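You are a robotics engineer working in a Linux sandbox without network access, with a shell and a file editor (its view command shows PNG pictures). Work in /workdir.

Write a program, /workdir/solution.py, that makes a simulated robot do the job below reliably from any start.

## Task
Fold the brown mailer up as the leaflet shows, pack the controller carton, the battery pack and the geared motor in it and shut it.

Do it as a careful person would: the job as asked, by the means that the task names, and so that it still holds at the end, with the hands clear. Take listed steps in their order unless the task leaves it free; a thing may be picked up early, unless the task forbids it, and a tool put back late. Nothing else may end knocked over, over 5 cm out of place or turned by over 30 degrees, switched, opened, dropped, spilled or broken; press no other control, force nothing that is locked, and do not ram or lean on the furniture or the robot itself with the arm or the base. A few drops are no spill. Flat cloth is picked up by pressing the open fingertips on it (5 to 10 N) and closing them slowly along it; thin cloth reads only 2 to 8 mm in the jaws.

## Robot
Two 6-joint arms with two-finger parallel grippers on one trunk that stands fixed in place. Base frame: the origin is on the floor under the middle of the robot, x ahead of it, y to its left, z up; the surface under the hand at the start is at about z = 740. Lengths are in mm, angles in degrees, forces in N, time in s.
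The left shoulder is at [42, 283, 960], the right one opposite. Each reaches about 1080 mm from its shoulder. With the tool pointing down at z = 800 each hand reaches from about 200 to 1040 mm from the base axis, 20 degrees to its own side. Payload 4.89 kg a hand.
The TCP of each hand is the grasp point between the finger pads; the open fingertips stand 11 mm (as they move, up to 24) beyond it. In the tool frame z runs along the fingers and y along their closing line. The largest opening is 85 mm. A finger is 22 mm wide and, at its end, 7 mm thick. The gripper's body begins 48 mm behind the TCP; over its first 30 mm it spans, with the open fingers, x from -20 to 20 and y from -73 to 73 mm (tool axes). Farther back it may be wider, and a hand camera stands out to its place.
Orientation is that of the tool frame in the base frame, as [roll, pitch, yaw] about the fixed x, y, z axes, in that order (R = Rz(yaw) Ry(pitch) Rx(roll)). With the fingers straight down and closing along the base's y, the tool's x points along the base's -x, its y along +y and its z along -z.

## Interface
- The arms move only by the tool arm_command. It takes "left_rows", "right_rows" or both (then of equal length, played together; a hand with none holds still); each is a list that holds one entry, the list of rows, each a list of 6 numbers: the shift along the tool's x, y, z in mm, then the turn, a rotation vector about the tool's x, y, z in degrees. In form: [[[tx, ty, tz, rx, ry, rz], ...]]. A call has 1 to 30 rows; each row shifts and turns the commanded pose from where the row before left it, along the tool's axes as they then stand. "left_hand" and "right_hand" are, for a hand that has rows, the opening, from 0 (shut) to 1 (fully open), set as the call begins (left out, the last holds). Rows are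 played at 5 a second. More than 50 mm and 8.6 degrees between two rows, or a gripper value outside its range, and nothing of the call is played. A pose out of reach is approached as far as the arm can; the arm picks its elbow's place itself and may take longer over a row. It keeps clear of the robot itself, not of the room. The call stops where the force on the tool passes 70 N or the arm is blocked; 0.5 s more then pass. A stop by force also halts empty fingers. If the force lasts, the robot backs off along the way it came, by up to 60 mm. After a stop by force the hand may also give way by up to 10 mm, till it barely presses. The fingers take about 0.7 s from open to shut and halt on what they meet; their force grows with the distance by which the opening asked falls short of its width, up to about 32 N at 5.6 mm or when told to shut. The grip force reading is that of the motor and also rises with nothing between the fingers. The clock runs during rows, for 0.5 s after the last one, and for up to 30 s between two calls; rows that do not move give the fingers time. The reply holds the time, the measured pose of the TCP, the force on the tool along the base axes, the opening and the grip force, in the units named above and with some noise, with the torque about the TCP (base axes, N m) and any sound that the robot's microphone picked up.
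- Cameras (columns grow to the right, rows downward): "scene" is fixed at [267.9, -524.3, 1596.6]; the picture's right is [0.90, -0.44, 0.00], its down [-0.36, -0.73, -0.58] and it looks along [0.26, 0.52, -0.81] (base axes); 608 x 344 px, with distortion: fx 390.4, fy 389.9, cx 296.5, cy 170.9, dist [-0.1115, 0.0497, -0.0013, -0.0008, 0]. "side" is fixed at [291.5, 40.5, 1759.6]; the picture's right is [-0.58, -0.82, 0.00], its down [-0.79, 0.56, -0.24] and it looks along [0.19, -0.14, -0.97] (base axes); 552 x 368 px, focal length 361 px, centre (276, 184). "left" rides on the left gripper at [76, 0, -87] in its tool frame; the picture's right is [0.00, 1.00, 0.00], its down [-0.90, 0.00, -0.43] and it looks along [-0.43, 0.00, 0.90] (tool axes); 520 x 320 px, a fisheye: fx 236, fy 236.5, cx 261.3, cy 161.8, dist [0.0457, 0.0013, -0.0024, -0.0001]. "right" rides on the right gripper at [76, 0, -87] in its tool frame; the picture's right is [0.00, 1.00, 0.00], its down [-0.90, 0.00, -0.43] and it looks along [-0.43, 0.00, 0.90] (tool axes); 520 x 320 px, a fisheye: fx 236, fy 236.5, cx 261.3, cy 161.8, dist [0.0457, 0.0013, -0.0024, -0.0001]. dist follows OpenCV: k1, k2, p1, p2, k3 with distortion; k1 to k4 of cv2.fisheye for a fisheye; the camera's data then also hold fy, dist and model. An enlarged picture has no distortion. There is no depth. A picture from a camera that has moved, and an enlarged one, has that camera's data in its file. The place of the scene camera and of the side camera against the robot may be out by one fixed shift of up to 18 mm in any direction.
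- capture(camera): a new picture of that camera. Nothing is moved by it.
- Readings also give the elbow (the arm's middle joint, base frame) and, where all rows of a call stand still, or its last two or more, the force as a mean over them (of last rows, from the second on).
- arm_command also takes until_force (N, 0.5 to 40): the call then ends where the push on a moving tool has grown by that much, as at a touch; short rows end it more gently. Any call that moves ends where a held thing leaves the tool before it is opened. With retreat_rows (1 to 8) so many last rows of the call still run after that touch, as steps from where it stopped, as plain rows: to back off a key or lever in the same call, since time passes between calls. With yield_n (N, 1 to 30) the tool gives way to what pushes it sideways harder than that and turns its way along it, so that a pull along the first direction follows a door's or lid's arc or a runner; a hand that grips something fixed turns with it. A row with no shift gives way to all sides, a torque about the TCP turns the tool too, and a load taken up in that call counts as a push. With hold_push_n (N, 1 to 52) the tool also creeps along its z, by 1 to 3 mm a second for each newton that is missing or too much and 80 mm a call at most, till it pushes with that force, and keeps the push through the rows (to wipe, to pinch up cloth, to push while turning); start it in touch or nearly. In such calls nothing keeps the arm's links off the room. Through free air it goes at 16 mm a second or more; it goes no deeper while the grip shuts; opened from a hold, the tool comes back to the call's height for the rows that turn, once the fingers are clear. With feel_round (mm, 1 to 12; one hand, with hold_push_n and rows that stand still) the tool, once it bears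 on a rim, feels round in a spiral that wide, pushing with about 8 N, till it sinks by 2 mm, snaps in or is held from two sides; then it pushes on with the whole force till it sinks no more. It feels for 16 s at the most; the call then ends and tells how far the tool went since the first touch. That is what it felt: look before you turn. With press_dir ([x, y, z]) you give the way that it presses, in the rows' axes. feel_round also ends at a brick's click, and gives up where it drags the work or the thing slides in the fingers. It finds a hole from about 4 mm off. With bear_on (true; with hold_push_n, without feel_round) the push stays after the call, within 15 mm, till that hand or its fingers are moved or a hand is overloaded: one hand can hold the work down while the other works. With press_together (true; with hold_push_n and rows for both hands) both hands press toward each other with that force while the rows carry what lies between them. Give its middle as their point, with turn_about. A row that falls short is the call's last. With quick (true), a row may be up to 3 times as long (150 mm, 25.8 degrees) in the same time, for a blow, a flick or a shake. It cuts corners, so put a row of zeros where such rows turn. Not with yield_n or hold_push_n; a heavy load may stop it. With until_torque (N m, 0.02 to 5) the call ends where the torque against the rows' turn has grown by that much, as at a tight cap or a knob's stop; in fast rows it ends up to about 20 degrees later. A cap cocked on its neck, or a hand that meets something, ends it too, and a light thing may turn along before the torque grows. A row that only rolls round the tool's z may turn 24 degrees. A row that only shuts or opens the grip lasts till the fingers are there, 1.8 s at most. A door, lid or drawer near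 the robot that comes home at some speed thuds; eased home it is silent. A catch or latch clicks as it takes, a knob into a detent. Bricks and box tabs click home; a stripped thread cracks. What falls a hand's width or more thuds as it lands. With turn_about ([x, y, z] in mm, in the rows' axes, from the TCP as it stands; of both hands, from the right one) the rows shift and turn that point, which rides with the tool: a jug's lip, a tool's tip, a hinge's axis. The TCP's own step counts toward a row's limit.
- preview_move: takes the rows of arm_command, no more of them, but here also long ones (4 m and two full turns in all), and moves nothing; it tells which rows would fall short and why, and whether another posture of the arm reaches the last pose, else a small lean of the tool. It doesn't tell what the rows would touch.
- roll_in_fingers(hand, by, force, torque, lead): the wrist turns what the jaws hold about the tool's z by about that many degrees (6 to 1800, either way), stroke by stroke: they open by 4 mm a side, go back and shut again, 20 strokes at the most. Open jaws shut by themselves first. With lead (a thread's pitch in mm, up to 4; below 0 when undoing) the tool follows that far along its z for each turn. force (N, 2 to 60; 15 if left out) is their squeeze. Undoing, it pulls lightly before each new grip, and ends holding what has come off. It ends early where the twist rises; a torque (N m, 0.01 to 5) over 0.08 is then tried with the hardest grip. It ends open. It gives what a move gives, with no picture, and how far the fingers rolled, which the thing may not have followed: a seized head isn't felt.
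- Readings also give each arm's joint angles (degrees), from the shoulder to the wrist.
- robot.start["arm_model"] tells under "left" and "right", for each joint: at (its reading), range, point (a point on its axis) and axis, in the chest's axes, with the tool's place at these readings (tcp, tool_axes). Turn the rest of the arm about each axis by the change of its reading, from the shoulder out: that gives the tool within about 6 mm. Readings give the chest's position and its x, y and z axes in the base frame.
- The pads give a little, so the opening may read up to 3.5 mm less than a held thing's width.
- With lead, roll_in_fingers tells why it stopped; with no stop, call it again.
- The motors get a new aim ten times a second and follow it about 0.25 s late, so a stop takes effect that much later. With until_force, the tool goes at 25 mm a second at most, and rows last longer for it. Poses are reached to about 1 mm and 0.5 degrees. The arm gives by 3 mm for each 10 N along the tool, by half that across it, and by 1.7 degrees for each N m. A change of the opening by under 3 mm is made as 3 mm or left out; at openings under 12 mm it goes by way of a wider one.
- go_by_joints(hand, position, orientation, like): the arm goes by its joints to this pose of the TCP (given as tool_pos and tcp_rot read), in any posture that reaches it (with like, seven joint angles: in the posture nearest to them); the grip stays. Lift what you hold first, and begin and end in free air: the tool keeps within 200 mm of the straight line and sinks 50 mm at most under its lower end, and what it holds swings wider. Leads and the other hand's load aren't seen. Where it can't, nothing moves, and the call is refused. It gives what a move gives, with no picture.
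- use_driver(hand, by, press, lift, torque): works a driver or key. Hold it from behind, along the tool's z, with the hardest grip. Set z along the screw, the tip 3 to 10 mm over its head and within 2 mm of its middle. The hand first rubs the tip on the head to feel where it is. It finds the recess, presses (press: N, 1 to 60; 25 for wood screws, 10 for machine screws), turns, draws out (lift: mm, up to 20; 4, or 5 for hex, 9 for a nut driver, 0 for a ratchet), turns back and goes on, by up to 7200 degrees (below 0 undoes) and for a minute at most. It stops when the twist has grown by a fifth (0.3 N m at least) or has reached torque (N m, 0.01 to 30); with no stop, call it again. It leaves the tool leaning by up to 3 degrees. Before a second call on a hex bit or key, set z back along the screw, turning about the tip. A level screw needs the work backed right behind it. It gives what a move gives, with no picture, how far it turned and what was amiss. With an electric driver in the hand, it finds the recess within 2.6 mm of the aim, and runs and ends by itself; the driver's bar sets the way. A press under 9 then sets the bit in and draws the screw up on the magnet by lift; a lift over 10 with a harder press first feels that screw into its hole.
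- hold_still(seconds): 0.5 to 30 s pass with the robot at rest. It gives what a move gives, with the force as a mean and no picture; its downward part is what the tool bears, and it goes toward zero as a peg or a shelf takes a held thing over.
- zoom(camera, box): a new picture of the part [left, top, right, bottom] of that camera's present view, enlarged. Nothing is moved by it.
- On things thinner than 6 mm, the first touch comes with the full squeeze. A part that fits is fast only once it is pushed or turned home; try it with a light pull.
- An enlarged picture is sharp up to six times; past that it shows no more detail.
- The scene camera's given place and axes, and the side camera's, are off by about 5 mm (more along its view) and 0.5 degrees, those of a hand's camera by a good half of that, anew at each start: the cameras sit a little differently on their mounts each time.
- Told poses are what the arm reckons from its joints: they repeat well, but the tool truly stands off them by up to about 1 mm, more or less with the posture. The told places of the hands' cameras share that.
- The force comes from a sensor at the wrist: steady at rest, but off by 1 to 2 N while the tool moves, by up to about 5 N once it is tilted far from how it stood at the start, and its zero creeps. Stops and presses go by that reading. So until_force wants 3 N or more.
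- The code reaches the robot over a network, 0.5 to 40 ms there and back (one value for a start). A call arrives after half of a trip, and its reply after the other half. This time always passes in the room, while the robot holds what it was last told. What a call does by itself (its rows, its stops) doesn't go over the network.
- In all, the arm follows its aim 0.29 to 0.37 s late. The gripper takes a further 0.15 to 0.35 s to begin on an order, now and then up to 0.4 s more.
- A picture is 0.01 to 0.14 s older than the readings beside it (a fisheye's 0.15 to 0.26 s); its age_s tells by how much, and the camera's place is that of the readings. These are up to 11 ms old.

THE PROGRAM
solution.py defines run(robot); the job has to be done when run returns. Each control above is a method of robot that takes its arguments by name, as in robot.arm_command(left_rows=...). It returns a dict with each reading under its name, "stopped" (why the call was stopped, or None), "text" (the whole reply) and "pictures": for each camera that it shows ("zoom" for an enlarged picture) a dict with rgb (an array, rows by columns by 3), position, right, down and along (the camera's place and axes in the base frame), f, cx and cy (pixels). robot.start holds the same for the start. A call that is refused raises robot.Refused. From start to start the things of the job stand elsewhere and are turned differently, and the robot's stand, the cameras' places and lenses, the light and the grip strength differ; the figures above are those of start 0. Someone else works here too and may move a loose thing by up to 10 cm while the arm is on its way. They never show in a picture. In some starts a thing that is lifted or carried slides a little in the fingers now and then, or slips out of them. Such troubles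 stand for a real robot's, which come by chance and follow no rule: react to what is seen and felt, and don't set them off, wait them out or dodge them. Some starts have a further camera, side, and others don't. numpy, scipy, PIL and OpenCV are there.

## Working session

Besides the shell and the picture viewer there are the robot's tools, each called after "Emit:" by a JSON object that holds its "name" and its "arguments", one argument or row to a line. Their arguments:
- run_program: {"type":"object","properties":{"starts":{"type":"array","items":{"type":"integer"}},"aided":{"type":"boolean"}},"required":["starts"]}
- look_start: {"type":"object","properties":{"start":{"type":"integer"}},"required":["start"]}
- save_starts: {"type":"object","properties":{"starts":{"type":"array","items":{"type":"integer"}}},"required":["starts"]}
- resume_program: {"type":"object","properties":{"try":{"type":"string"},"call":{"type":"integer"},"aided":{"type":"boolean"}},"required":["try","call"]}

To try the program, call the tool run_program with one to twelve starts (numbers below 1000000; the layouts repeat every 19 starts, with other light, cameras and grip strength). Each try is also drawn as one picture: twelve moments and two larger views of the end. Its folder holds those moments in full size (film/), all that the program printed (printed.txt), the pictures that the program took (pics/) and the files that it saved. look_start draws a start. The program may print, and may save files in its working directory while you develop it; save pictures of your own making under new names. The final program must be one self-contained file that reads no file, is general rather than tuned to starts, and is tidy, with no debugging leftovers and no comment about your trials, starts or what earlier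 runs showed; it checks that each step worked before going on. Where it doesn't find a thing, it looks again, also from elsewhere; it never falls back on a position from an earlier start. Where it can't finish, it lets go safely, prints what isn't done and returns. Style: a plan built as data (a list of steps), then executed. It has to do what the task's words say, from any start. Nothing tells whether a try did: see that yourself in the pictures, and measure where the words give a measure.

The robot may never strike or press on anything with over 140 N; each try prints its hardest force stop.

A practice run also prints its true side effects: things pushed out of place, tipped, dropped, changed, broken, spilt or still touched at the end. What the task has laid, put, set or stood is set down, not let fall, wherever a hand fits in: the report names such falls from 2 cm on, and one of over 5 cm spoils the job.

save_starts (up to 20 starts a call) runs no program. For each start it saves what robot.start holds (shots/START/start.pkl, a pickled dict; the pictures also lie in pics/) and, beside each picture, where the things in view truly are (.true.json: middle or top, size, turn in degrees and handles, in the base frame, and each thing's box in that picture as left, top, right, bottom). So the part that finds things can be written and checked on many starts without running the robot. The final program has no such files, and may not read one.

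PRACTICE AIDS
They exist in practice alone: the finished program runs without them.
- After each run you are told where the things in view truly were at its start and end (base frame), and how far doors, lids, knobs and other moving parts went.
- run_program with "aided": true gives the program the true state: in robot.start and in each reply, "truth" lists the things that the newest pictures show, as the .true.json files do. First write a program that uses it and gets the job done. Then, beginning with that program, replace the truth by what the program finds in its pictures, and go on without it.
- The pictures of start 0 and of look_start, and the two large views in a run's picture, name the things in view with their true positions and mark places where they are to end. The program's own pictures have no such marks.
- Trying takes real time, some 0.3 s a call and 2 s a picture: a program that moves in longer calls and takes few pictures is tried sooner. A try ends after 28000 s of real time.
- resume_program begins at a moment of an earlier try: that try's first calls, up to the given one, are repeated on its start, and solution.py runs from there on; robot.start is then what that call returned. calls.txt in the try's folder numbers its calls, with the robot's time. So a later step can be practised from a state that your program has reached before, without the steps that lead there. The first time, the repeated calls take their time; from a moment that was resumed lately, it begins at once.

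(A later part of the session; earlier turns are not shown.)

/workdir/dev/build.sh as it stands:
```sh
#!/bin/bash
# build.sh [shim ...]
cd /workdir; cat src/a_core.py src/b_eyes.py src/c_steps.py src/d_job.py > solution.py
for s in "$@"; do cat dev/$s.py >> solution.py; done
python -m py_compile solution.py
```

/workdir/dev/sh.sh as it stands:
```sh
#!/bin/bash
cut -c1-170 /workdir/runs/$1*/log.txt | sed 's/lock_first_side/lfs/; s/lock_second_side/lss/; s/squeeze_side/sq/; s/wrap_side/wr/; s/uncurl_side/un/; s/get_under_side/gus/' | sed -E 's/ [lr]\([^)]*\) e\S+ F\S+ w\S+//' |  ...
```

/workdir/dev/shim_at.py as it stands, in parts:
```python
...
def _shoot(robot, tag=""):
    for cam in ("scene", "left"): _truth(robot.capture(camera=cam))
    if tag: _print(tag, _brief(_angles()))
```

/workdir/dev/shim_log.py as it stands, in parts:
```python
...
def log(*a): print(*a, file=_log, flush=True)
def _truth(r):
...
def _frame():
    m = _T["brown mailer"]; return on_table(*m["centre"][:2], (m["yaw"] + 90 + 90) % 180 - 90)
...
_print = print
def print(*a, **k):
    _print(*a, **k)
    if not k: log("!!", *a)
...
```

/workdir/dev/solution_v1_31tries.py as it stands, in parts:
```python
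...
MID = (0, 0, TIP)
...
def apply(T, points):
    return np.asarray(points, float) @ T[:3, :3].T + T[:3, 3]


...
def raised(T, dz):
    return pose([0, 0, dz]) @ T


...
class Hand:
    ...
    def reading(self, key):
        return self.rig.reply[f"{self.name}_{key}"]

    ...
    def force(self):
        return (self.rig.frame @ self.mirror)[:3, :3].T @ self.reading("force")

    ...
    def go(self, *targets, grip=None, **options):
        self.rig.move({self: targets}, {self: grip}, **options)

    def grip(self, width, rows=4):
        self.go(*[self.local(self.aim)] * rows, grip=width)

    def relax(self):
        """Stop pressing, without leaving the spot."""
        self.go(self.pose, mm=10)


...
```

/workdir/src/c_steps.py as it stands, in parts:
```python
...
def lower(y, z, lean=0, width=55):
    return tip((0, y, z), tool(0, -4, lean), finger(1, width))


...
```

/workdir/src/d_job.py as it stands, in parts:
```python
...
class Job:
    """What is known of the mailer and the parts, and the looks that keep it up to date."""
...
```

Emit:
{"name": "resume_program", "arguments": {
  "try": "081_start731004",
  "call": 202,
  "aided": true
}}

```text
start 731004: the program ran to its end; ended at 479 s after 73 calls; force stops 0; side effects: none; picture: runs/086_start731004/film.png
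truly, at the start (base frame, mm): brown mailer middle [360.0, 31.0, 741.0], turned -108.0 degrees; controller carton middle [416.0, -311.0, 749.0], turned 142.0 degrees; brown mailer inside top [363.0, 30.0, 743.0], turned -108.0 degrees; battery pack middle [534.0, 186.0, 749.0], turned 161.0 degrees; geared motor middle [345.0, 326.0, 749.0], turned 52.0 degrees; brown mailer right lid wing middle [501.0, -125.0, 741.0], turned to 0.0 degrees (shut 90.0, open 0.0); brown mailer tuck flap middle [615.0, -49.0, 741.0], turned to -0.0 degrees (shut 90.0, open 0.0); leaflet middle [783.0, -31.0, 873.0], turned -92.0 degrees; brown mailer lid middle [533.0, -23.0, 741.0], turned to -0.0 degrees (shut 90.0, open 0.0); brown mailer right back ear middle [410.0, -107.0, 741.0], turned to 0.0 degrees (shut 90.0, open 0.0); brown mailer back wall middle [447.0, 4.0, 741.0], turned to -0.0 degrees (shut 90.0, open 0.0); brown mailer left lid wing middle [565.0, 78.0, 741.0], turned to 0.0 degrees (shut 90.0, open 0.0); brown mailer right outer wall middle [322.0, -89.0, 741.0], turned to -0.0 degrees (shut 90.0, open 0.0); brown mailer right wall top middle [311.0, -123.0, 741.0], turned to 0.0 degrees (shut 90.0, open 0.0); brown mailer left back ear middle [481.0, 115.0, 741.0], turned to 0.0 degrees (shut 90.0, open 0.0); brown mailer right inner wall middle [300.0, -157.0, 741.0], turned to 0.0 degrees (shut 90.0, open 0.0)
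truly, at the end (base frame, mm): brown mailer middle [437.0, 23.0, 741.0], turned -89.0 degrees; controller carton middle [416.0, -311.0, 749.0], turned 142.0 degrees; brown mailer inside top [441.0, 24.0, 743.0], turned -89.0 degrees; battery pack middle [520.0, 315.0, 749.0], turned 161.0 degrees; geared motor middle [345.0, 326.0, 749.0], turned 52.0 degrees; brown mailer left inner wall middle [436.0, 131.0, 815.0], turned to 68.4 degrees (shut 90.0, open 0.0); brown mailer left lid wing middle [558.0, 131.0, 843.0], turned to -0.7 degrees (shut 90.0, open 0.0); brown mailer right lid wing middle [560.0, -81.0, 843.0], turned to 0.0 degrees (shut 90.0, open 0.0); brown mailer left wall top middle [436.0, 158.0, 796.0], turned to 29.7 degrees (shut 90.0, open 0.0); brown mailer tuck flap middle [621.0, 26.0, 902.0], turned to 0.9 degrees (shut 90.0, open 0.0); brown mailer left back ear middle [480.0, 116.0, 779.0], turned to 85.6 degrees (shut 90.0, open 0.0); brown mailer right back ear middle [482.0, -68.0, 779.0], turned to 84.8 degrees (shut 90.0, open 0.0); brown mailer right front ear middle [400.0, -69.0, 777.0], turned to 86.6 degrees (shut 90.0, open 0.0); brown mailer left front ear middle [398.0, 115.0, 777.0], turned to 86.0 degrees (shut 90.0, open 0.0); brown mailer lid middle [559.0, 25.0, 843.0], turned to -28.5 degrees (shut 90.0, open 0.0); brown mailer left outer wall middle [436.0, 137.0, 767.0], turned to 51.4 degrees (shut 90.0, open 0.0)
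truly, parts that move: brown mailer right lid wing turns from 90 (shut) to 0 (open) degrees: 0 at the start, 0 to 0 on the way, 0 at the end; brown mailer tuck flap turns from 90 (shut) to 0 (open) degrees: -0 at the start, -0 to 1 on the way, 0.9 at the end; brown mailer lid turns from 90 (shut) to 0 (open) degrees: -0 at the start, -54.3 to -0 on the way, -28.5 at the end; brown mailer right back ear turns from 90 (shut) to 0 (open) degrees: 0 at the start, 0 to 90.8 on the way, 84.8 at the end; brown mailer back wall turns from 90 (shut) to 0 (open) degrees: -0 at the start, -0 to 92.3 on the way, 86.7 at the end; brown mailer left lid wing turns from 90 (shut) to 0 (open) degrees: 0 at the start, -0.8 to 0 on the way, -0.7 at the end; brown mailer right outer wall turns from 90 (shut) to 0 (open) degrees: -0 at the start, -0 to 5.3 on the way, 4.7 at the end; brown mailer right wall top turns from 90 (shut) to 0 (open) degrees: 0 at the start, 0 to 0.7 on the way, 0.7 at the end
lock the left side wall: the left outer wall stands at 54 degrees
lock the left side wall: the left wall top stands at 5 degrees
lock the left side wall: the left inner wall stands at 5 degrees
lock the left side wall: the back wall stands at 72 degrees
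lock the left side wall: the left outer wall stands at 50 degrees
lock the left side wall: the left wall top stands at 57 degrees
lock the left side wall: the left inner wall stands at 48 degrees
lock the left side wall: the back wall stands at 72 degrees
```

```bash
cd /workdir && dev/sh.sh 086 ' (un|wr|sq):|seen' | sed -n '4,26p'
```

```text
371 un:679 L(3,45,64) w0.0 |  @1,3,-1 t0
375 un:680 L(4,189,3) e1,-1,5 F-2,-3,14 w0.0 | liw=1 low=0 lwt=-1 @1,3,-1 t0
384 un:682 L(4,230,14) w0.0 | liw=17 low=11 lwt=11 @1,3,-1 t0
388 un:683 L(4,101,50) F-0,1,-4 w0.0 | bw=70 lbe=90 lfe=90 liw=30 low=90 lwt=19 @1,3,-1 t0
395 un:685 L(4,230,131) w0.0 | lfe=86 low=48 @2,3,-1 t0
   seen [434.2  23.    0.8] bw=69 fw=82 lbe=95 lfe=87 liw=23 llw=-2 low=47 lwt=18 l=-24 rbe=92 rfe=89 row=5 ERR [-1.9 -2.9 -0.2] lbe=9 liw=-7 rbe=7
455 wr:692 L(1,84,81) e2,-0,0 w55.2 | lbe=89 lfe=88 liw=35 low=83 lwt=23 @3,-0,0 t0
458 wr:694 L(2,68,51) e2,-0,1 w55.2 | liw=69 low=90 lwt=45 @3,-0,0 t0
459 wr:696 L(2,73,39) e2,-0,1 w44.4 | liw=80 lwt=52 @3,-0,0 t0
460 wr:696 L(2,79,27) e2,-1,1 w32.4 | liw=93 lwt=58 @3,-0,0 t0
462 wr:696 L(2,82,18) e2,-1,1 w26.9 | liw=102 @3,-0,0 t0
464 sq:708 L(3,90,16) e3,-0,0 w9.1 | liw=120 lwt=60 @4,-0,0 t0
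465 sq:714 L(3,90,15) e2,-0,15 F-8,4,33 w9.1 |  @4,-0,0 t0
466 sq:714 L(3,90,15) e2,-0,18 F-11,6,47 w9.1 |  @4,-0,0 t0
467 sq:714 L(3,90,15) e2,-0,21 F-12,7,54 w9.1 |  @4,-0,0 t0
468 sq:719 L(5,89,14) e2,-0,-0 w9.1 | liw=117 lwt=63 @5,-1,-1 t0
470 sq:720 L(5,89,16) e2,-1,0 w30.0 | liw=111 lwt=56 @5,-1,-1 t0
471 sq:721 L(1,89,93) w30.0 | lbe=86 lfe=86 liw=68 low=52 lwt=30 @3,1,0 t0
   seen [435.7  20.5   1.1] bw=72 fw=82 lbe=87 lfe=87 liw=48 llw=-3 low=50 lwt=57 l=-30 rbe=92 rfe=89 row=4 tf=2 ERR [-1.4 -2.5  0.1] liw=-21 lwt=27 rbe=7
```

```bash
cd /workdir && cat > dev/sq.py <<'EOF'
import re,sys,glob
for d in sorted(sum((glob.glob('/workdir/runs/'+p+'*') for p in sys.argv[1:]),[])):
    try: L=open(d+'/log.txt').read().split('\n')
    except: continue
    A={}; out=[]; cur=None
    for l in L:
        before=dict(A)
        if '|' in l:
            for k,v in re.findall(r' (\w+)=(-?\d+)',l.split('|')[1]): A[k]=int(v)
        if 'squeeze_side' not in l: cur=None; continue
        m=re.search(r' ([LR])\((\S+),(\S+),(\S+)\)( e\S+)?( F\S+)? w(\S+)',l); s=m.group(1).lower()
        ez=int(m.group(5).split(',')[-1]) if m.group(5) else 0; F=m.group(6).split(',')[-1] if m.group(6) else '0'
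        if float(m.group(7))<11 and ez<8 and cur is None: cur=[f"{s}:{A.get(s+'wt')}/{A.get(s+'iw')} z{m.group(4)}"]; out.append(cur)
        elif cur is not None and ez>=5 and float(m.group(7))<11: cur.append(f"{m.group(4)}/{F}{'C' if 'click' in l else ''}")
    print(d.split('/')[-1][:14].ljust(15),' ; '.join(' '.join(c) for c in out))
EOF
python dev/sq.py 063 064 067 082
```

```text
063_start20     
063_start21     
063_start23     
063_start24     
064_start19     
064_start22     
064_start25     
064_start26     
064_start28     
064_start29     
064_start37     
064_start39     
067_start30     l:71/109 z22 19/30C ; r:70/110 z20 17/32C
067_start32     l:70/110 z20 20/39 19/44C ; r:72/108 z20 19/38 18/46C
067_start33     l:69/111 z20 20/39 18/48C ; r:73/107 z19 14/30C
067_start34     
067_start36     l:71/109 z18 12/25C ; r:73/107 z18 10/20C
067_start37     l:70/110 z20 19/46C ; r:74/107 z20 19/37 18/47C
067_start39     l:70/110 z19 16/30C ; r:73/107 z18 11/23C
067_start48     l:70/110 z19 18/42 17/48C ; r:72/108 z19 18/36C
082_start73100  l:69/111 z17 15/36 15/46 15/54
082_start73101  l:70/110 z19 19/40 18/50C
```

```bash
cd /workdir && cp dev/x.py dev/x_relock.py; cat > dev/x.py <<'EOF'


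def run(robot):
    job = Job(robot); rig = job.rig; _truth(robot.start); _shoot(robot, "start")
    rig.frame = _frame(); L, R = rig.hands.values()
    def tell(tag): _print(tag, apply(L.pose, MID)[2].round(1), L.force.round(), L.width, L.reading("grip_force"), rig.clicks)
    tell("0")
    for w in (7.5,):
        L.grip(w, 6); tell(f"grip {w}"); _shoot(robot, "eased")
        top = L.pose
        for depth in (12, 15, 19, 22):
            L.go(raised(top, -1 - depth), mm=5); tell(depth)
            if rig.clicks: break
        L.relax(); _shoot(robot, "end")
EOF
dev/build.sh shim_log shim_at x
```

```text
(no output)
```

Emit:
{"name": "resume_program", "arguments": {
  "try": "081_start731004",
  "call": 194,
  "aided": true
}}

```text
start 731004: the program ran to its end; ended at 350 s after 12 calls; force stops 0; side effects: kit mailer is still touched; kit mailer right front ear is still touched; kit mailer right back ear is still touched; kit mailer left side is still touched; kit mailer left inner is still touched; picture: runs/087_start731004/film.png
truly, at the start (base frame, mm): brown mailer middle [360.0, 31.0, 741.0], turned -108.0 degrees; controller carton middle [416.0, -311.0, 749.0], turned 142.0 degrees; brown mailer inside top [363.0, 30.0, 743.0], turned -108.0 degrees; battery pack middle [534.0, 186.0, 749.0], turned 161.0 degrees; geared motor middle [345.0, 326.0, 749.0], turned 52.0 degrees; brown mailer right lid wing middle [501.0, -125.0, 741.0], turned to 0.0 degrees (shut 90.0, open 0.0); brown mailer tuck flap middle [615.0, -49.0, 741.0], turned to -0.0 degrees (shut 90.0, open 0.0); leaflet middle [783.0, -31.0, 873.0], turned -92.0 degrees; brown mailer lid middle [533.0, -23.0, 741.0], turned to -0.0 degrees (shut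 90.0, open 0.0); brown mailer right back ear middle [410.0, -107.0, 741.0], turned to 0.0 degrees (shut 90.0, open 0.0); brown mailer back wall middle [447.0, 4.0, 741.0], turned to -0.0 degrees (shut 90.0, open 0.0); brown mailer left lid wing middle [565.0, 78.0, 741.0], turned to 0.0 degrees (shut 90.0, open 0.0); brown mailer right outer wall middle [322.0, -89.0, 741.0], turned to -0.0 degrees (shut 90.0, open 0.0); brown mailer right wall top middle [311.0, -123.0, 741.0], turned to 0.0 degrees (shut 90.0, open 0.0); brown mailer left back ear middle [481.0, 115.0, 741.0], turned to 0.0 degrees (shut 90.0, open 0.0); brown mailer right inner wall middle [300.0, -157.0, 741.0], turned to 0.0 degrees (shut 90.0, open 0.0)
truly, at the end (base frame, mm): brown mailer middle [439.0, 24.0, 742.0], turned -91.0 degrees; controller carton middle [416.0, -311.0, 749.0], turned 142.0 degrees; brown mailer inside top [443.0, 24.0, 743.0], turned -91.0 degrees; battery pack middle [520.0, 315.0, 749.0], turned 161.0 degrees; geared motor middle [345.0, 326.0, 749.0], turned 52.0 degrees; brown mailer left outer wall middle [440.0, 117.0, 775.0], turned to 90.1 degrees (shut 90.0, open 0.0); brown mailer left inner wall middle [440.0, 111.0, 778.0], turned to 112.9 degrees (shut 90.0, open 0.0); brown mailer right front ear middle [403.0, -66.0, 774.0], turned to 88.8 degrees (shut 90.0, open 0.0); brown mailer left back ear middle [477.0, 114.0, 776.0], turned to 89.6 degrees (shut 90.0, open 0.0); brown mailer left front ear middle [405.0, 115.0, 775.0], turned to 89.6 degrees (shut 90.0, open 0.0); brown mailer left wall top middle [440.0, 114.0, 808.0], turned to 67.0 degrees (shut 90.0, open 0.0); brown mailer right back ear middle [475.0, -67.0, 776.0], turned to 88.7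 degrees (shut 90.0, open 0.0); brown mailer right outer wall middle [437.0, -102.0, 744.0], turned to 5.3 degrees (shut 90.0, open 0.0); brown mailer right wall top middle [437.0, -137.0, 748.0], turned to 0.7 degrees (shut 90.0, open 0.0); brown mailer front wall middle [378.0, 25.0, 774.0], turned to 86.2 degrees (shut 90.0, open 0.0); brown mailer back wall middle [502.0, 23.0, 774.0], turned to 82.4 degrees (shut 90.0, open 0.0)
truly, parts that move: brown mailer right lid wing turns from 90 (shut) to 0 (open) degrees: 0 at the start, 0 to 0.1 on the way, 0.1 at the end; brown mailer tuck flap turns from 90 (shut) to 0 (open) degrees: -0 at the start, -32.5 to 89.6 on the way, 1 at the end; brown mailer lid turns from 90 (shut) to 0 (open) degrees: -0 at the start, -47.8 to 25 on the way, -24.2 at the end; brown mailer right back ear turns from 90 (shut) to 0 (open) degrees: 0 at the start, -1.2 to 147.6 on the way, 88.7 at the end; brown mailer back wall turns from 90 (shut) to 0 (open) degrees: -0 at the start, -0.2 to 136.6 on the way, 82.4 at the end; brown mailer left lid wing turns from 90 (shut) to 0 (open) degrees: 0 at the start, -0.8 to 0.1 on the way, -0.8 at the end; brown mailer right outer wall turns from 90 (shut) to 0 (open) degrees: -0 at the start, -0 to 18.5 on the way, 5.3 at the end; brown mailer right wall top turns from 90 (shut) to 0 (open) degrees: 0 at the start, 0 to 0.8 on the way, 0.7 at the end
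start bw=82 fw=86 lbe=90 lfe=90 liw=110 low=90 lwt=70 rbe=88 rfe=88 row=5
0 16.1 [-2.  0. -0.] 9.1 43.9 0
grip 7.5 16.6 [-1.  0. -0.] 9.1 7.2 0
eased bw=82 fw=86 lbe=90 lfe=90 liw=111 low=90 lwt=69 rbe=88 rfe=88 row=5
12 9.1 [-2.  1. 12.] 9.1 8.9 0
15 6.4 [-1. -1. 13.] 9.1 9.0 0
19 3.7 [-1. -1. 15.] 9.1 8.1 0
22 3.4 [-2.  0. 22.] 9.1 7.6 0
end bw=82 fw=86 lbe=90 lfe=90 liw=113 low=90 lwt=67 rbe=89 rfe=89 row=5
```

```bash
cd /workdir && wc -l src/*.py && cat src/c_steps.py
```

```text
  229 src/a_core.py
  251 src/b_eyes.py
  634 src/c_steps.py
  257 src/d_job.py
 1371 total


# ---------------------------------------------------------------- front and back wall

def pinch(hand, what, thickness=CARD):
    hand.grip(0)
    expect(abs(hand.width - thickness) < 0.3 * thickness + 1.2, f"the {what} is not in the jaws")


def front_grip(z, y=45, x=-59):
    return tip((x, y, z), tool(-90, 0, 12))


def take_front_wall(hand, y=45):
    hand.go(front_grip(170, y + 50, -66), front_grip(95, y + 18, -66), grip=44)
    hand.go(front_grip(30, y + 4, -64), front_grip(9, y), mm=20)
    pinch(hand, "front wall")


def leave_front_wall(hand, y=45):
    hand.go(front_grip(8, y), mm=5)
    hand.go(*[front_grip(8, y)] * 3, front_grip(95, y + 18, -63), grip=36)


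def lift_flap(hand, crease, out, length, y):
    """Raise a flat flap by the friction of a fingertip on its edge. Returns the felt error in X."""
    edge = (11 * out, 0, TIP)

    def at(r, z):
        return tip((crease + out * r, y, z), tool(-4, -2 * out), edge)

    for _ in range(3):
        hand.go(at(length + 6, 70), grip=0)
        hand.go(at(length + 6, 6), mm=25)
        hand.go(at(length + 4, -1), mm=4)
        idle, r = hand.force[0], length - 2
        for _ in range(5):
            hand.go(at(r, -1), mm=2)
            push = out * (hand.force[0] - idle)
            if push > 11:
                break
            r -= min(3.5, (13 - push) / 2.5)
        error = out * (apply(hand.pose, edge)[0] - crease) - length
        arc = [(r - error + slack) * np.array(cs(angle)) for angle, slack in ((24, 1), (46, 0.5), (62, 0))]
        hand.go(at(r - 0.4, 7), mm=1.5)
        hand.go(*[at(error + dx, dz - 1) for dx, dz in arc])
        lifted = out * (hand.force[0] - idle) > 2.2
        hand.go(at(32, length + 6), at(length + 4, length + 4))
        if lifted:
            break
    return out * error


def fold_front_wall(job, _):
    """One hand holds the floor down; the other lifts the wall and bends it past upright, as it springs back."""
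    hand = job.hand_at_front()
    if hand.other.distance(hand.other.world(pose([35, 200, 0]))) < 330:
        hand = hand.other
    holder, y = hand.other, -28

    def on_floor(z, y=30, x=35):
        return tip((x, y, z), tool(-90, 0, 35), (11, 0, TIP))

    holder.go(on_floor(170, 120), on_floor(60), grip=0)
    holder.go(on_floor(8), mm=20)
    depth = -6 if job.attempt % 2 else -14
    holder.go(on_floor(depth), on_floor(depth, x=32), mm=4)
    expect(holder.force[2] > 10, "the floor is not under the finger")
    hand.go(tip((-130, 40, 170), tool(-4)))
    error = lift_flap(hand, -59, -1, 64.5, y) if job.folds["front wall"] < 18 else 0

    def at(x, z):
        return tip((x + error, y, z), tool(-4), (-11, 0, TIP))

    def arc(angle):
        return at(-59 - 45 * cs(angle)[0], 2.5 + 45 * cs(angle)[1])

    hand.go(at(-128, 70), at(-126, 8), at(-116, 12), at(-105, 26), at(-88, 38), at(-72, 43), at(-57, 45),
            *map(arc, (110, 125, 135, 141)))
    job.rig.wait(5)
    hand.go(arc(115), at(-80, 48), at(-100, 90), at(-100, 150))
    holder.go(on_floor(3), on_floor(20), on_floor(170, 120))


def fold_back_wall(job, _):
    """Lift the far end of the blank by the tuck flap and swing it over the back wall's crease."""
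    holder, y = job.hand_at_front(), 30
    hand = holder.other
    take_front_wall(holder, y)
    holder.go(front_grip(-1, y), mm=4)
    hand.go(tip((230, 40, 170), tool(-4)))
    if job.folds["tuck flap"] < 18:
        lift_flap(hand, 238.6, 1, 58, -y)

    def scoop(x, z):
        return tip((x, -y, z), tool(-90), finger(1, 64))

    def swing(wall, lid, lean=0):
        x, z = 65 * np.array(cs(wall)) + 114.6 * np.array(cs(wall + lid))
        return tip((59 + x, -y, 1.4 + z), tool(-90, -lean), (0, 0, TIP + 3.1))

    def on_flap(dy, z):
        return tip((-15, 146 + dy, z), tool(-90, 0, 35), (11, 0, tip_length(50)))

    hand.go(scoop(298, 70))
    hand.go(scoop(298, 40), scoop(298, 7), grip=64, mm=20)
    hand.go(scoop(289, 9), scoop(281, 18), scoop(270, 26), scoop(262, 22))
    hand.go(raised(swing(0, 0), 3), grip=30, mm=6)
    hand.go(swing(0, 0), grip=0)
    pinch(hand, "tuck flap")
    leave_front_wall(holder, y)
    holder.go(on_flap(20, 93), on_flap(5, 33), on_flap(0, 8), grip=50, mm=25)
    holder.go(on_flap(0, -8), mm=4)
    hand.go(swing(0, 12), *[swing(wall, 25) for wall in range(0, 91, 10)])
    hand.go(*[swing(*at) for at in ((100, 25, 8), (110, 25, 16), (120, 22, 24), (128, 20, 30), (134, 18, 33), (139, 17, 35))])
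    job.rig.wait(5)
    hand.go(*[swing(*at) for at in ((128, 18, 28), (118, 14, 20), (108, 10, 12), (98, 6, 5), (88, 3), (84, 0))])
    hand.grip(40)
    job.rig.move({hand: [raised(swing(84, 0), 110)], holder: [on_flap(0, 3), on_flap(30, 60)]}, {})


def slide_mailer(job, place):
    """Take the mailer by its front wall and slide it to one of the chosen places."""
    hand = job.hand_at_front()
    take_front_wall(hand)
    job.rig.frame = job.places[place]
    hand.go(front_grip(9), mm=20)
    expect(hand.width > CARD / 2, "the front wall has slipped out")
    leave_front_wall(hand)


# ---------------------------------------------------------------- ears and side walls

EAR_SWEEPS = (
    (tool(0, -12, 45), ((102, 141), (88, 139), (54, 134), (32, 120), (24, 97), (28.5, 78), (38, 60))),
    (tool(0, 10, 25), ((-92, 130), (-76, 130), (-52, 132), (-31, 122), (-19, 100), (-18.4, 80), (-27.7, 62))))


def fold_ears(job, hand):
    """Sweep the back ear and the front ear of one side in, while the other hand holds the front wall."""
    take_front_wall(hand.other)
    hand.other.go(front_grip(-1), mm=4)
    for lean, sweep in EAR_SWEEPS:
        path = [tip((x, y, 26), lean) for x, y in sweep]
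        hand.go(pose([0, 60, 80]) @ path[0], pose([0, 25, 8]) @ path[0], path[0], grip=0)
        hand.go(*path[1:], mm=16)
        job.rig.wait(4)
        hand.go(*path[-2:2:-1], pose([0, 30, 20]) @ path[3], pose([0, 70, 80]) @ path[3], mm=20)
    leave_front_wall(hand.other)


def upper(y, z, lean):
    """The open hand beside the mailer, placed by the tip of its inner, upper finger."""
    return tip((0, y, z), tool(0, -4, lean), finger(-1, 55))


def lower(y, z, lean=0, width=55):
    return tip((0, y, z), tool(0, -4, lean), finger(1, width))


RAISE_SIDE = [upper(173, 88, 40), upper(153, 100, 42), upper(131, 109, 44),
              upper(111, 112, 46), upper(92, 112, 48), upper(66, 102, 50)]


def get_under_side(job, hand, hold):
    """The other hand rolls the mailer, so that the side flap leaves the table and a finger fits under it."""
    def rolled(*angles):
        return [hinge(np.array([0, 94.0, 0]), X, -angle) @ hold for angle in angles]

    hand.go(upper(232, 130, 28), upper(232, 88, 28), grip=55)
    hand.other.go(*rolled(0, 7, 14, 20))
    hand.go(upper(215, 88, 30), upper(203, 100, 33), mm=10)
    job.rig.move({hand.other: rolled(15, 10, 5, 0),
                  hand: [upper(195, 103, 35), upper(189, 101, 37), upper(181, 95, 38), RAISE_SIDE[0]]}, {})
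    hand.other.go(raised(hold, -9), mm=4)


def crease_side(job, hand):
    """Stand a side flap up once, so that it stays off the table when it has sprung back."""
    take_front_wall(hand.other)
    get_under_side(job, hand, front_grip(9))
    hand.go(*RAISE_SIDE[1:5])
    job.rig.wait(2)
    hand.go(*RAISE_SIDE[3::-1], upper(200, 80, 36), upper(220, 150, 25))
    leave_front_wall(hand.other)


def has_sprung_open(job, hand):
    return job.attempt > 0 and job.folds[f"{hand.name} outer wall"] < 75


def uncurl_side(job, hand):
    """A side flap that has sprung open curls over the ears. Stroke it flat, and stand only its outer wall up again."""
    def at(y, z, lean=0):
        return tip((3, y, z), tool(0, -4, lean))

    take_front_wall(hand.other)
    hand.other.go(front_grip(-1), mm=4)
    hand.go(tip((-20, 110, 190), tool(-30, -4)), at(45, 130), at(45, 64), grip=0)
    hand.go(at(105, 62), at(135, 45), at(165, 30), at(188, 12), at(190, -2), mm=12)
    job.rig.wait(6)
    hand.go(at(215, 8), at(240, 20, 15), at(230, 14, 48), mm=20)
    hand.go(at(160, 12, 48), at(142, 22, 48), at(124, 40, 48), at(101, 50, 48), mm=12)
    job.rig.wait(5)
    hand.go(at(124, 40, 48), at(190, 40, 48), at(230, 130, 25))
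    leave_front_wall(hand.other)
    job.see_mailer({f"{hand.name} outer wall": (48, 15), f"{hand.name} wall top": (12, 15), f"{hand.name} inner wall": (18, 15)})


def wrap_side(job, hand):
    """Raise the side flap and roll it over the ears."""
    hand.go(*RAISE_SIDE[1:])
    expect(np.linalg.norm(hand.other.force[:2]) < 14 and hand.width < 60, "the side flap does not rise freely")
    hand.go(*[lower(95.4, 50, lean) for lean in (46, 40, 33, 26, 19, 12, 6, 0)])
    for width, z in ((44, 38), (32, 26), (26, 17)):
        hand.go(*[lower(95.2, z, 0, width)] * 2, grip=width)
    squeeze_side(job, hand)


def squeeze_side(job, hand):
    """Squeeze the side wall double and draw its tabs down into the slots."""
    def at(z):
        return lower(94.6, z, 0, 9.5)

    clicks = job.rig.clicks
    # The inner wall has to rise a little while its tabs slide over the floor.
    for z in (16, 20, 22, 24, 20, 26, 22, 28):
        hand.go(*[at(z)] * 6, grip=0)
        if hand.width < 11:
            break
    expect(6 < hand.width < 11, "the side wall does not close over the ears")
    top = hand.pose
    for depth in (15, 19, 22):
        hand.go(raised(at(0), apply(top, MID)[2] - 1 - depth), mm=5)
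        if job.rig.clicks > clicks:
            job.latched.add(hand)
        if hand in job.latched or hand.pose[2, 3] < top[2, 3] - 4:
            break
    hand.relax()
    hand.grip(30)
    hand.go(at(92))


def press_tabs_home(job, hand):
    """Press on the side wall. It stands 3 mm too high while its tabs rest on the floor."""
    def at(z):
        return tip((0, 88, z), tool(0, -4))

    hand.go(tip((-20, 130, 190), tool(-30, -4)))
    if job.attempt or hand not in job.latched:
        hand.go(lower(105, 100, 0, 36), grip=36)
        hand.go(lower(105, 38, 0, 36), lower(100, 25, 0, 36), mm=20)
        squeeze_side(job, hand)
    hand.go(at(100), at(90), at(90), at(75), grip=0)
    hand.go(at(56), mm=3)
    height = apply(hand.pose, MID)[2]
    hand.go(at(70), at(100))
    expect(64 < height < 68.5 + 0.3 * job.attempt, "the side wall's tabs are not in their slots")


def lean_lid_back(job, hand):
    """Bend the lid back, out of the way of the hands."""
    def at(angle):
        return tip((46 + 100 * cs(angle)[1], -15, 66 + 100 * cs(angle)[0]), tool(0, -10, 30))

    hand.go(tip((-15, 90, 180), tool(-30, -10, 20)), at(-30), grip=0)
    hand.go(*map(at, (-15, 0, 15, 30, 42, 52)))
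    job.rig.wait(2)
    hand.go(*map(at, (35, 15, -5, -25)))


def lock_first_side(job, hand):
    """The other hand holds front and back wall upright by their far ears while this side is wrapped."""
    holder = hand.other

    def ear_tips(z):
        return tip((0, 90.5, z), tool(0, -3), (0, 0, TIP - 15))

    def on_ears(x, z, width):
        return tip((x, 90, z), tool(-90), finger(0, width))

    def on_floor(z, y=0):
        return tip((-18, y, z), tool(-44, 3, 27.5), (11, 7, TIP))

    if has_sprung_open(job, hand):
        uncurl_side(job, hand)
    holder.go(tip((-30, 130, 190), tool(-45, -7)), ear_tips(110), grip=30)
    hand.go(on_ears(-25, 180, 76), on_ears(-20, 140, 76), on_ears(0, 100, 76), on_ears(4, 74, 76), grip=76)
    hand.go(on_ears(4, 63, 76), mm=4)
    hand.go(*[on_ears(2, 60, 54)] * 2, grip=54)
    hand.go(*[on_ears(0, 53, 36)] * 2, grip=36)
    holder.go(ear_tips(35), mm=25)
    pinch(holder, "pair of ears", 1.5 * CARD)
    hand.go(on_ears(0, 75, 36), on_ears(-25, 140, 36))
    # Press till the ears slip in the jaws: then both of them rest on the floor.
    for z in (19, 16, 13, 10):
        holder.go(ear_tips(z), mm=4)
        if apply(holder.pose, MID)[2] < 14.5:
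            break
    lean_lid_back(job, hand)

    # The walls now lean in. Pulling the ears up by a few millimetres opens them for the inner wall.
    hand.go(on_floor(110, 45), on_floor(40, 12), on_floor(10), mm=25)
    hand.go(on_floor(-21), mm=4)
    holder.relax()
    bottom = holder.pose[2, 3]
    for _ in range(12):
        missing = bottom + 6.3 - holder.pose[2, 3]
        if missing < 0.3:
            break
        holder.go(raised(holder.local(holder.aim), min(4, 1.2 * missing)), mm=4)
    holder.go(raised(holder.pose, -1), mm=4)
    hand.go(on_floor(10), on_floor(40, 12), on_floor(110, 45), tip((-10, 200, 170), tool(0, -4, 25)), mm=25)

    hand.go(upper(240, 120, 36), upper(235, 66, 42), grip=55)
    hand.go(upper(196, 58, 42), upper(182, 72, 41), RAISE_SIDE[0], mm=15)
    wrap_side(job, hand)
    holder.grip(30)
    holder.go(ear_tips(125))


def lock_second_side(job, hand):
    """The other hand holds the mailer by its locked side while this side is wrapped."""
    holder = hand.other

    def on_wall(z):
        return tip((0, 90, z), tool(0, -4))

    if has_sprung_open(job, hand):
        uncurl_side(job, hand)
    holder.go(tip((-20, 130, 190), tool(-30, -4)), on_wall(100), on_wall(70), on_wall(32), grip=36)
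    pinch(holder, "locked side wall", 9.5)
    get_under_side(job, hand, on_wall(32))
    wrap_side(job, hand)
    holder.relax()
    holder.grip(36)
    holder.go(on_wall(110))


# ---------------------------------------------------------------- the parts

CLOSEST = 270                               # how near the wrist can come to the arm's first axis at table height


def over(hand, frame, z, width):
    return hand.beside(frame, tip((0, 0, z), tool(), finger(0, width)))


def grasp_frame(hand, place):
    """A part's frame, leaned about the closing line as far as it takes to keep the wrist off the shoulder."""
    frames = [place @ pose([0, 0, 0.15 * abs(lean)], rot(Y, lean)) for lean in (0, 10, -10, 20, -20, 30, -30)]
    return max(frames, key=lambda frame: min(CLOSEST, hand.distance(frame @ pose(260 * Z))))


def round_the_lid(p, z, width):
    """Waypoints from a point on the table to the side of the mailer, clear of its lid and wings."""
    y = math.copysign(max(240, abs(p[1])), p[1])
    return [tip((x, y, z), tool(), finger(0, width)) for x in (p[0], -10)] if p[0] > 20 and abs(p[1]) > 60 else []


def draw_clear(job, hand, part):
    """Pinch a part with the jaws parallel to the side wall, and draw it away from the mailer."""
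    x, y, yaw = flat(hand.local(job.parts[part]))
    size = part.length if abs(yaw) < 45 else part.width
    R = rot(Z, (yaw + 45) % 90 - 45) @ tool(-90, 0, 20)

    def at(y, z):
        return tip((x, y, z), R, finger(0, size))

    y = max(y, 112 if abs(x) < 110 else 0)
    hand.go(at(y + 40, 150), at(y + 20, 72), at(y, 36), grip=85)
    hand.go(at(y, 8), mm=5, until_force=8)
    hand.grip(0, 5)
    hand.go(at(220, 11), mm=15, carrying=True)
    hand.grip(85)
    hand.go(at(250, 150))
    job.parts[part] = hand.world(pose([x, 220, 0], rot(Z, yaw)))


def approach(job, part):
    """Bring a hand above a part, until a look shows it there with room for the fingers, or in the mailer."""
    for _ in range(5):
        hand = job.hand_for(part)
        aimed = grasp_frame(hand, job.parts[part])
        hand.go(over(hand, aimed, 270, 85), over(hand, aimed, 135, 85), grip=85)
        missing = job.spot([part], job.look(hand))
        below = not missing and np.linalg.norm((job.parts[part] - aimed)[:2, 3]) < 30
        if not below:
            hand.go(over(hand, aimed, 270, 85))
            job.find_parts(missing)
            hand = job.hand_for(part)
        if job.is_crowded(part):
            draw_clear(job, hand, part)
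        elif below or missing and job.is_packed(part):
            return hand
    raise Trouble(f"the {part.name} is not below the hand")


def pick(job, hand, part):
    """Take a part across its short side."""
    def at(z):
        return over(hand, grasp_frame(hand, job.parts[part]), z, part.width)

    hand.go(at(90), at(32), grip=min(85, part.width + 34))
    hand.go(at(5), mm=5, until_force=8)
    expect(hand.pose[2, 3] < tip_length(part.width) + 9, f"a finger has come down on the {part.name}")
    hand.grip(0, 5)
    expect(abs(hand.width - part.width) < 4.5, f"the {part.name} is not in the jaws")
    job.carried = hand, part
    carry(job, at(35))


def carry(job, *path):
    hand, part = job.carried
    for target in path:
        hand.go(target, carrying=True)
        expect(hand.width > part.width - 6, f"the {part.name} has slipped out")


def set_down(job):
    """Lower the carried part until it touches, and let go of it."""
    hand, part = job.carried
    hand.go(raised(hand.pose, tip_length(part.width) + 2 - hand.pose[2, 3]), mm=3, until_force=5)
    hand.grip(part.width + 9, 3)
    job.carried = None
    hand.go(raised(hand.pose, 30))


def lay_aside(job, hand, part):
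    """Move a part, turned as it is, to a free spot beside the workplace."""
    spot = job.free_spot(part)
    there = spot @ inv(job.parts[part]) @ grasp_frame(hand, job.parts[part])
    pick(job, hand, part)
    carry(job, over(hand, there, 35, part.width), over(hand, there, 12, part.width))
    set_down(job)
    job.parts[part] = spot
    hand.go(raised(hand.pose, 200))


def make_room(job, _):
    """Lay aside the parts that the mailer would meet on its way to the workplace."""
    for part in PARTS:
        if job.in_the_way(job.parts[part]):
            lay_aside(job, approach(job, part), part)
            job.stand_back()


def push_to_berth(job, hand, part):
    """Push a part that has slipped into the mailer to its berth: by its side or, if no finger fits there, by its top."""
    def at(y, z):
        return tip((4, y, z), tool(-90))

    ys = {other: hand.local(place)[1, 3] for other, place in job.parts.items() if job.is_packed(other)}
    way = hand.side * part.berth - ys[part]
    behind = ys[part] - math.copysign(part.width / 2 + 11, way)
    start = behind - math.copysign(6, way)
    if abs(start) > 68 or any(abs(y - start) < other.width / 2 + 13 for other, y in ys.items()):
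        start = np.clip(ys[part], -66, 66)
    hand.go(at(start, 150), at(start, 72), grip=0)
    hand.go(at(start, 9), mm=4, until_force=6)
    height = apply(hand.pose, MID)[2]
    hand.go(at(behind + way, 9) if height < 14 else at(start + way, height - 4), mm=6)
    hand.go(raised(hand.pose, 140))


def put_in(job, hand, part):
    """Set a part down near the middle, where the gripper has room, and push it over to its berth."""
    def at(y, z, width=part.width):
        return tip((4, y, z), tool(), finger(0, width))

    pick(job, hand, part)
    start, y, berth = hand.pose[:3, 3], hand.side * part.y, hand.side * part.berth
    if abs(start[1]) > 100:
        side = math.copysign(165, start[1])
        carry(job, *round_the_lid(start, 35, part.width), at(side, 35), at(side, 92))
    else:
        carry(job, raised(hand.pose, 57))
    carry(job, at(y, 92), at(y, 36))
    set_down(job)
    if berth != y:
        away = math.copysign(1, y)
        behind, pushed = y - away * (part.width / 2 + 18), berth - away * (part.width / 2 + 12.5)
        hand.go(*[at(behind, 35, 0)] * 4, at(behind, 9, 0), grip=0)
        hand.go(at(pushed, 9, 0), mm=6)
        hand.go(at(pushed - 8 * away, 12, 0), at(behind, 60, 0))


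def pack(job, part):
    """Bring a part to its berth, from the table or from where it has slipped to, and see that it is there."""
    hand = approach(job, part)
    if hand.distance(job.parts[part]) < CLOSEST:
        lay_aside(job, hand, part)
        hand = approach(job, part)
    if not job.is_packed(part):
        put_in(job, hand, part)
    elif not job.is_berthed(part):
        push_to_berth(job, hand, part)
    above = tip((4, hand.side * part.y, 135), tool(), finger(0, 85))
    hand.go(above)
    hand.grip(85)
    missing = job.spot([part], job.look(hand))
    hand.go(raised(above, 125))
    job.find_parts(missing)
    expect(job.is_berthed(part), f"the {part.name} is not at its berth in the mailer")


def check_contents(job, _):
    """Look into the mailer and round it, and fetch whatever has come to lie outside."""
    job.search_parts(PARTS, job.look())
    for part in PARTS:
        if not job.is_packed(part):
            pack(job, part)


# ---------------------------------------------------------------- wings, tuck flap and lid

NOSE = np.array([(x, side * y, z) for x in (-11, 11) for side in (-1, 1) for y, z in ((7, 0), (12.5, -8))])


def on_lid(opening, along, y=0, inward=0):
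    """A point of the lid, which stands open by that angle."""
    c, s = cs(opening)
    return np.array([60.3 - along * c - inward * s, y, 66.4 + along * s - inward * c])


def lid_grip(opening, along=104.6, bend=0):
    """The pose that pinches the lid's end or, farther along, the bent tuck flap."""
    beyond = max(0, along - 114.6)
    p = on_lid(opening, along - beyond + beyond * cs(bend)[0], 40, beyond * cs(bend)[1])
    return tip(p, tool(-90, opening - 90 - bend))


def take_lid(job, hand):
    opening = job.lid_opening
    hand.go(pose([0, 100, 0]) @ lid_grip(opening, 120), grip=80)
    hand.go(lid_grip(opening, 120), lid_grip(opening), mm=25)
    pinch(hand, "lid")
    return opening


def fold_wing(job, hand):
    """The other hand holds the lid upright while this one bends the wing in."""
    holder = hand.other

    def on_wing(angle, gap=0, higher=0):
        c, s = cs(angle)
        normal = on_lid(88, 0, s, -c) - on_lid(88, 0)
        R = tool(0, np.interp(angle, [0, 60, 150], [12, 5, -16]), 28)
        reach = gap + 1.4 - (NOSE @ R.T @ normal).min()
        return tip(on_lid(88, 76 + higher, 82 + 38 * c, 38 * s) + reach * normal, R)

    opening = take_lid(job, holder)
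    holder.go(*map(lid_grip, np.linspace(opening, 88, 5)), lid_grip(88, 101))
    hand.go(tip((60, 240, 200), tool(0, 5, 28)), on_wing(0, 22, 70), on_wing(0, 22), grip=0)
    hand.go(*map(on_wing, (*range(0, 136, 15), 146, 155)))
    job.rig.wait(4)
    hand.go(*map(on_wing, (140, 120, 100, 85, 70)), on_wing(70, 50, 20), tip((0, 240, 200), tool(0, 0, 20)))
    holder.go(*map(lid_grip, np.linspace(88, 108, 4)))
    holder.go(*[lid_grip(108)] * 3, lid_grip(108, 135), pose([0, 100, 0]) @ lid_grip(108, 135), grip=60)


def on_rim(z, dy=0):
    return tip((-25, 88.5 + dy, z), tool(-90, 0, 20), (-11, 0, TIP))


def hold_rim(hand):
    hand.go(on_rim(150, 30), on_rim(78), grip=0)
    hand.go(on_rim(60), mm=4)
    expect(hand.force[2] > 10, "the side wall is not under the finger")


def leave_rim(hand):
    hand.go(on_rim(75), on_rim(150, 30))


def fold_tuck_flap(job, hand):
    """Pinch the flap and bend it over, while the other hand holds the mailer down by its rim."""
    opening = take_lid(job, hand)
    hand.go(*map(lid_grip, np.linspace(opening, 103, 3)))
    hold_rim(hand.other)
    hand.go(*[lid_grip(103)] * 3, lid_grip(103, 134), grip=16)
    pinch(hand, "tuck flap")
    hand.go(*[lid_grip(103 + 30 * k, 134, 105 * k) for k in np.linspace(0, 1, 10)])
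    hand.go(*[lid_grip(110 + 23 * k, 134, 52 + 53 * k) for k in np.linspace(1, 0, 5)])
    hand.go(*[lid_grip(110, 134, 52)] * 3, lid_grip(110, 200, 52), grip=30)
    leave_rim(hand.other)


LID_PUSHES = [(105, 20, 20), *((opening, 25, 20) for opening in (95, 85, 76, 70, 65)), (58, 26, 23), (52, 28, 26), (46, 30, 28)]
FLAP_STEERS = [(46, 62, 36, 36), (46, 80, 40, 33), (45, 97, 40, 31), *((opening, 112, 40, 30) for opening in (43, 34, 28, 23))]


def shut_lid(job, hand):
    """One finger pushes the lid down while the other steers the tuck flap in behind the front wall."""
    def heel(opening, from_end, lean, width, gap=0):
        return tip(on_lid(opening, 114.6 - from_end, 15, -1.4 - gap), tool(-90, lean), finger(1, width))

    def straddle(opening, bend, from_end, down_flap):
        c, s = cs(bend)
        back = on_lid(opening, 114.6 - from_end, 15, -1.4)
        front = on_lid(opening, 114.6 + down_flap * c + 1.4 * s, 15, down_flap * s - 1.4 * c)
        width = np.linalg.norm(back - front)
        lean = math.degrees(math.atan2(front[2] - back[2], back[0] - front[0]))
        hand.go(*[tip((back + front) / 2, tool(-90, lean), finger(0, width))] * 2, grip=width)
        expect(np.linalg.norm(hand.force) < 15, "the lid jams")

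    hold_rim(hand.other)
    start = max(job.lid_opening, 60)
    hand.go(raised(heel(start, 15, 12, 85, 20), 100), heel(start, 15, 20, 85, 20), grip=85)
    if job.lid_opening > 22:
        hand.go(*[heel(*push, 85) for push in LID_PUSHES if push[0] < start])
        hand.go(*[heel(46, 30, 28, 64)] * 2, grip=64)
        for stage in FLAP_STEERS:
            straddle(*stage)
    hand.go(*[heel(22, 40, -12, 60)] * 2, grip=60)
    for opening, lean in ((14, -6), (7, 0)):
        hand.go(heel(opening, 36, lean, 60))
        expect(np.linalg.norm(hand.force) < 15, "the lid jams")
    hand.go(heel(-3, 36, 4, 60), mm=4)
    job.rig.wait(3)
    hand.go(raised(hand.pose, 80))
    leave_rim(hand.other)


def press_lid_home(job, hand):
    """Feel whether the lid is down at the height of the walls."""
    def at(z):
        return tip((-46, 0, z), tool(-90))

    hand.go(at(150), at(100), grip=0)
    hand.go(at(63), mm=2, until_force=8)
    height = apply(hand.pose, MID)[2]
    hand.go(at(150))
    expect(height < 70, "the lid does not go down")
```

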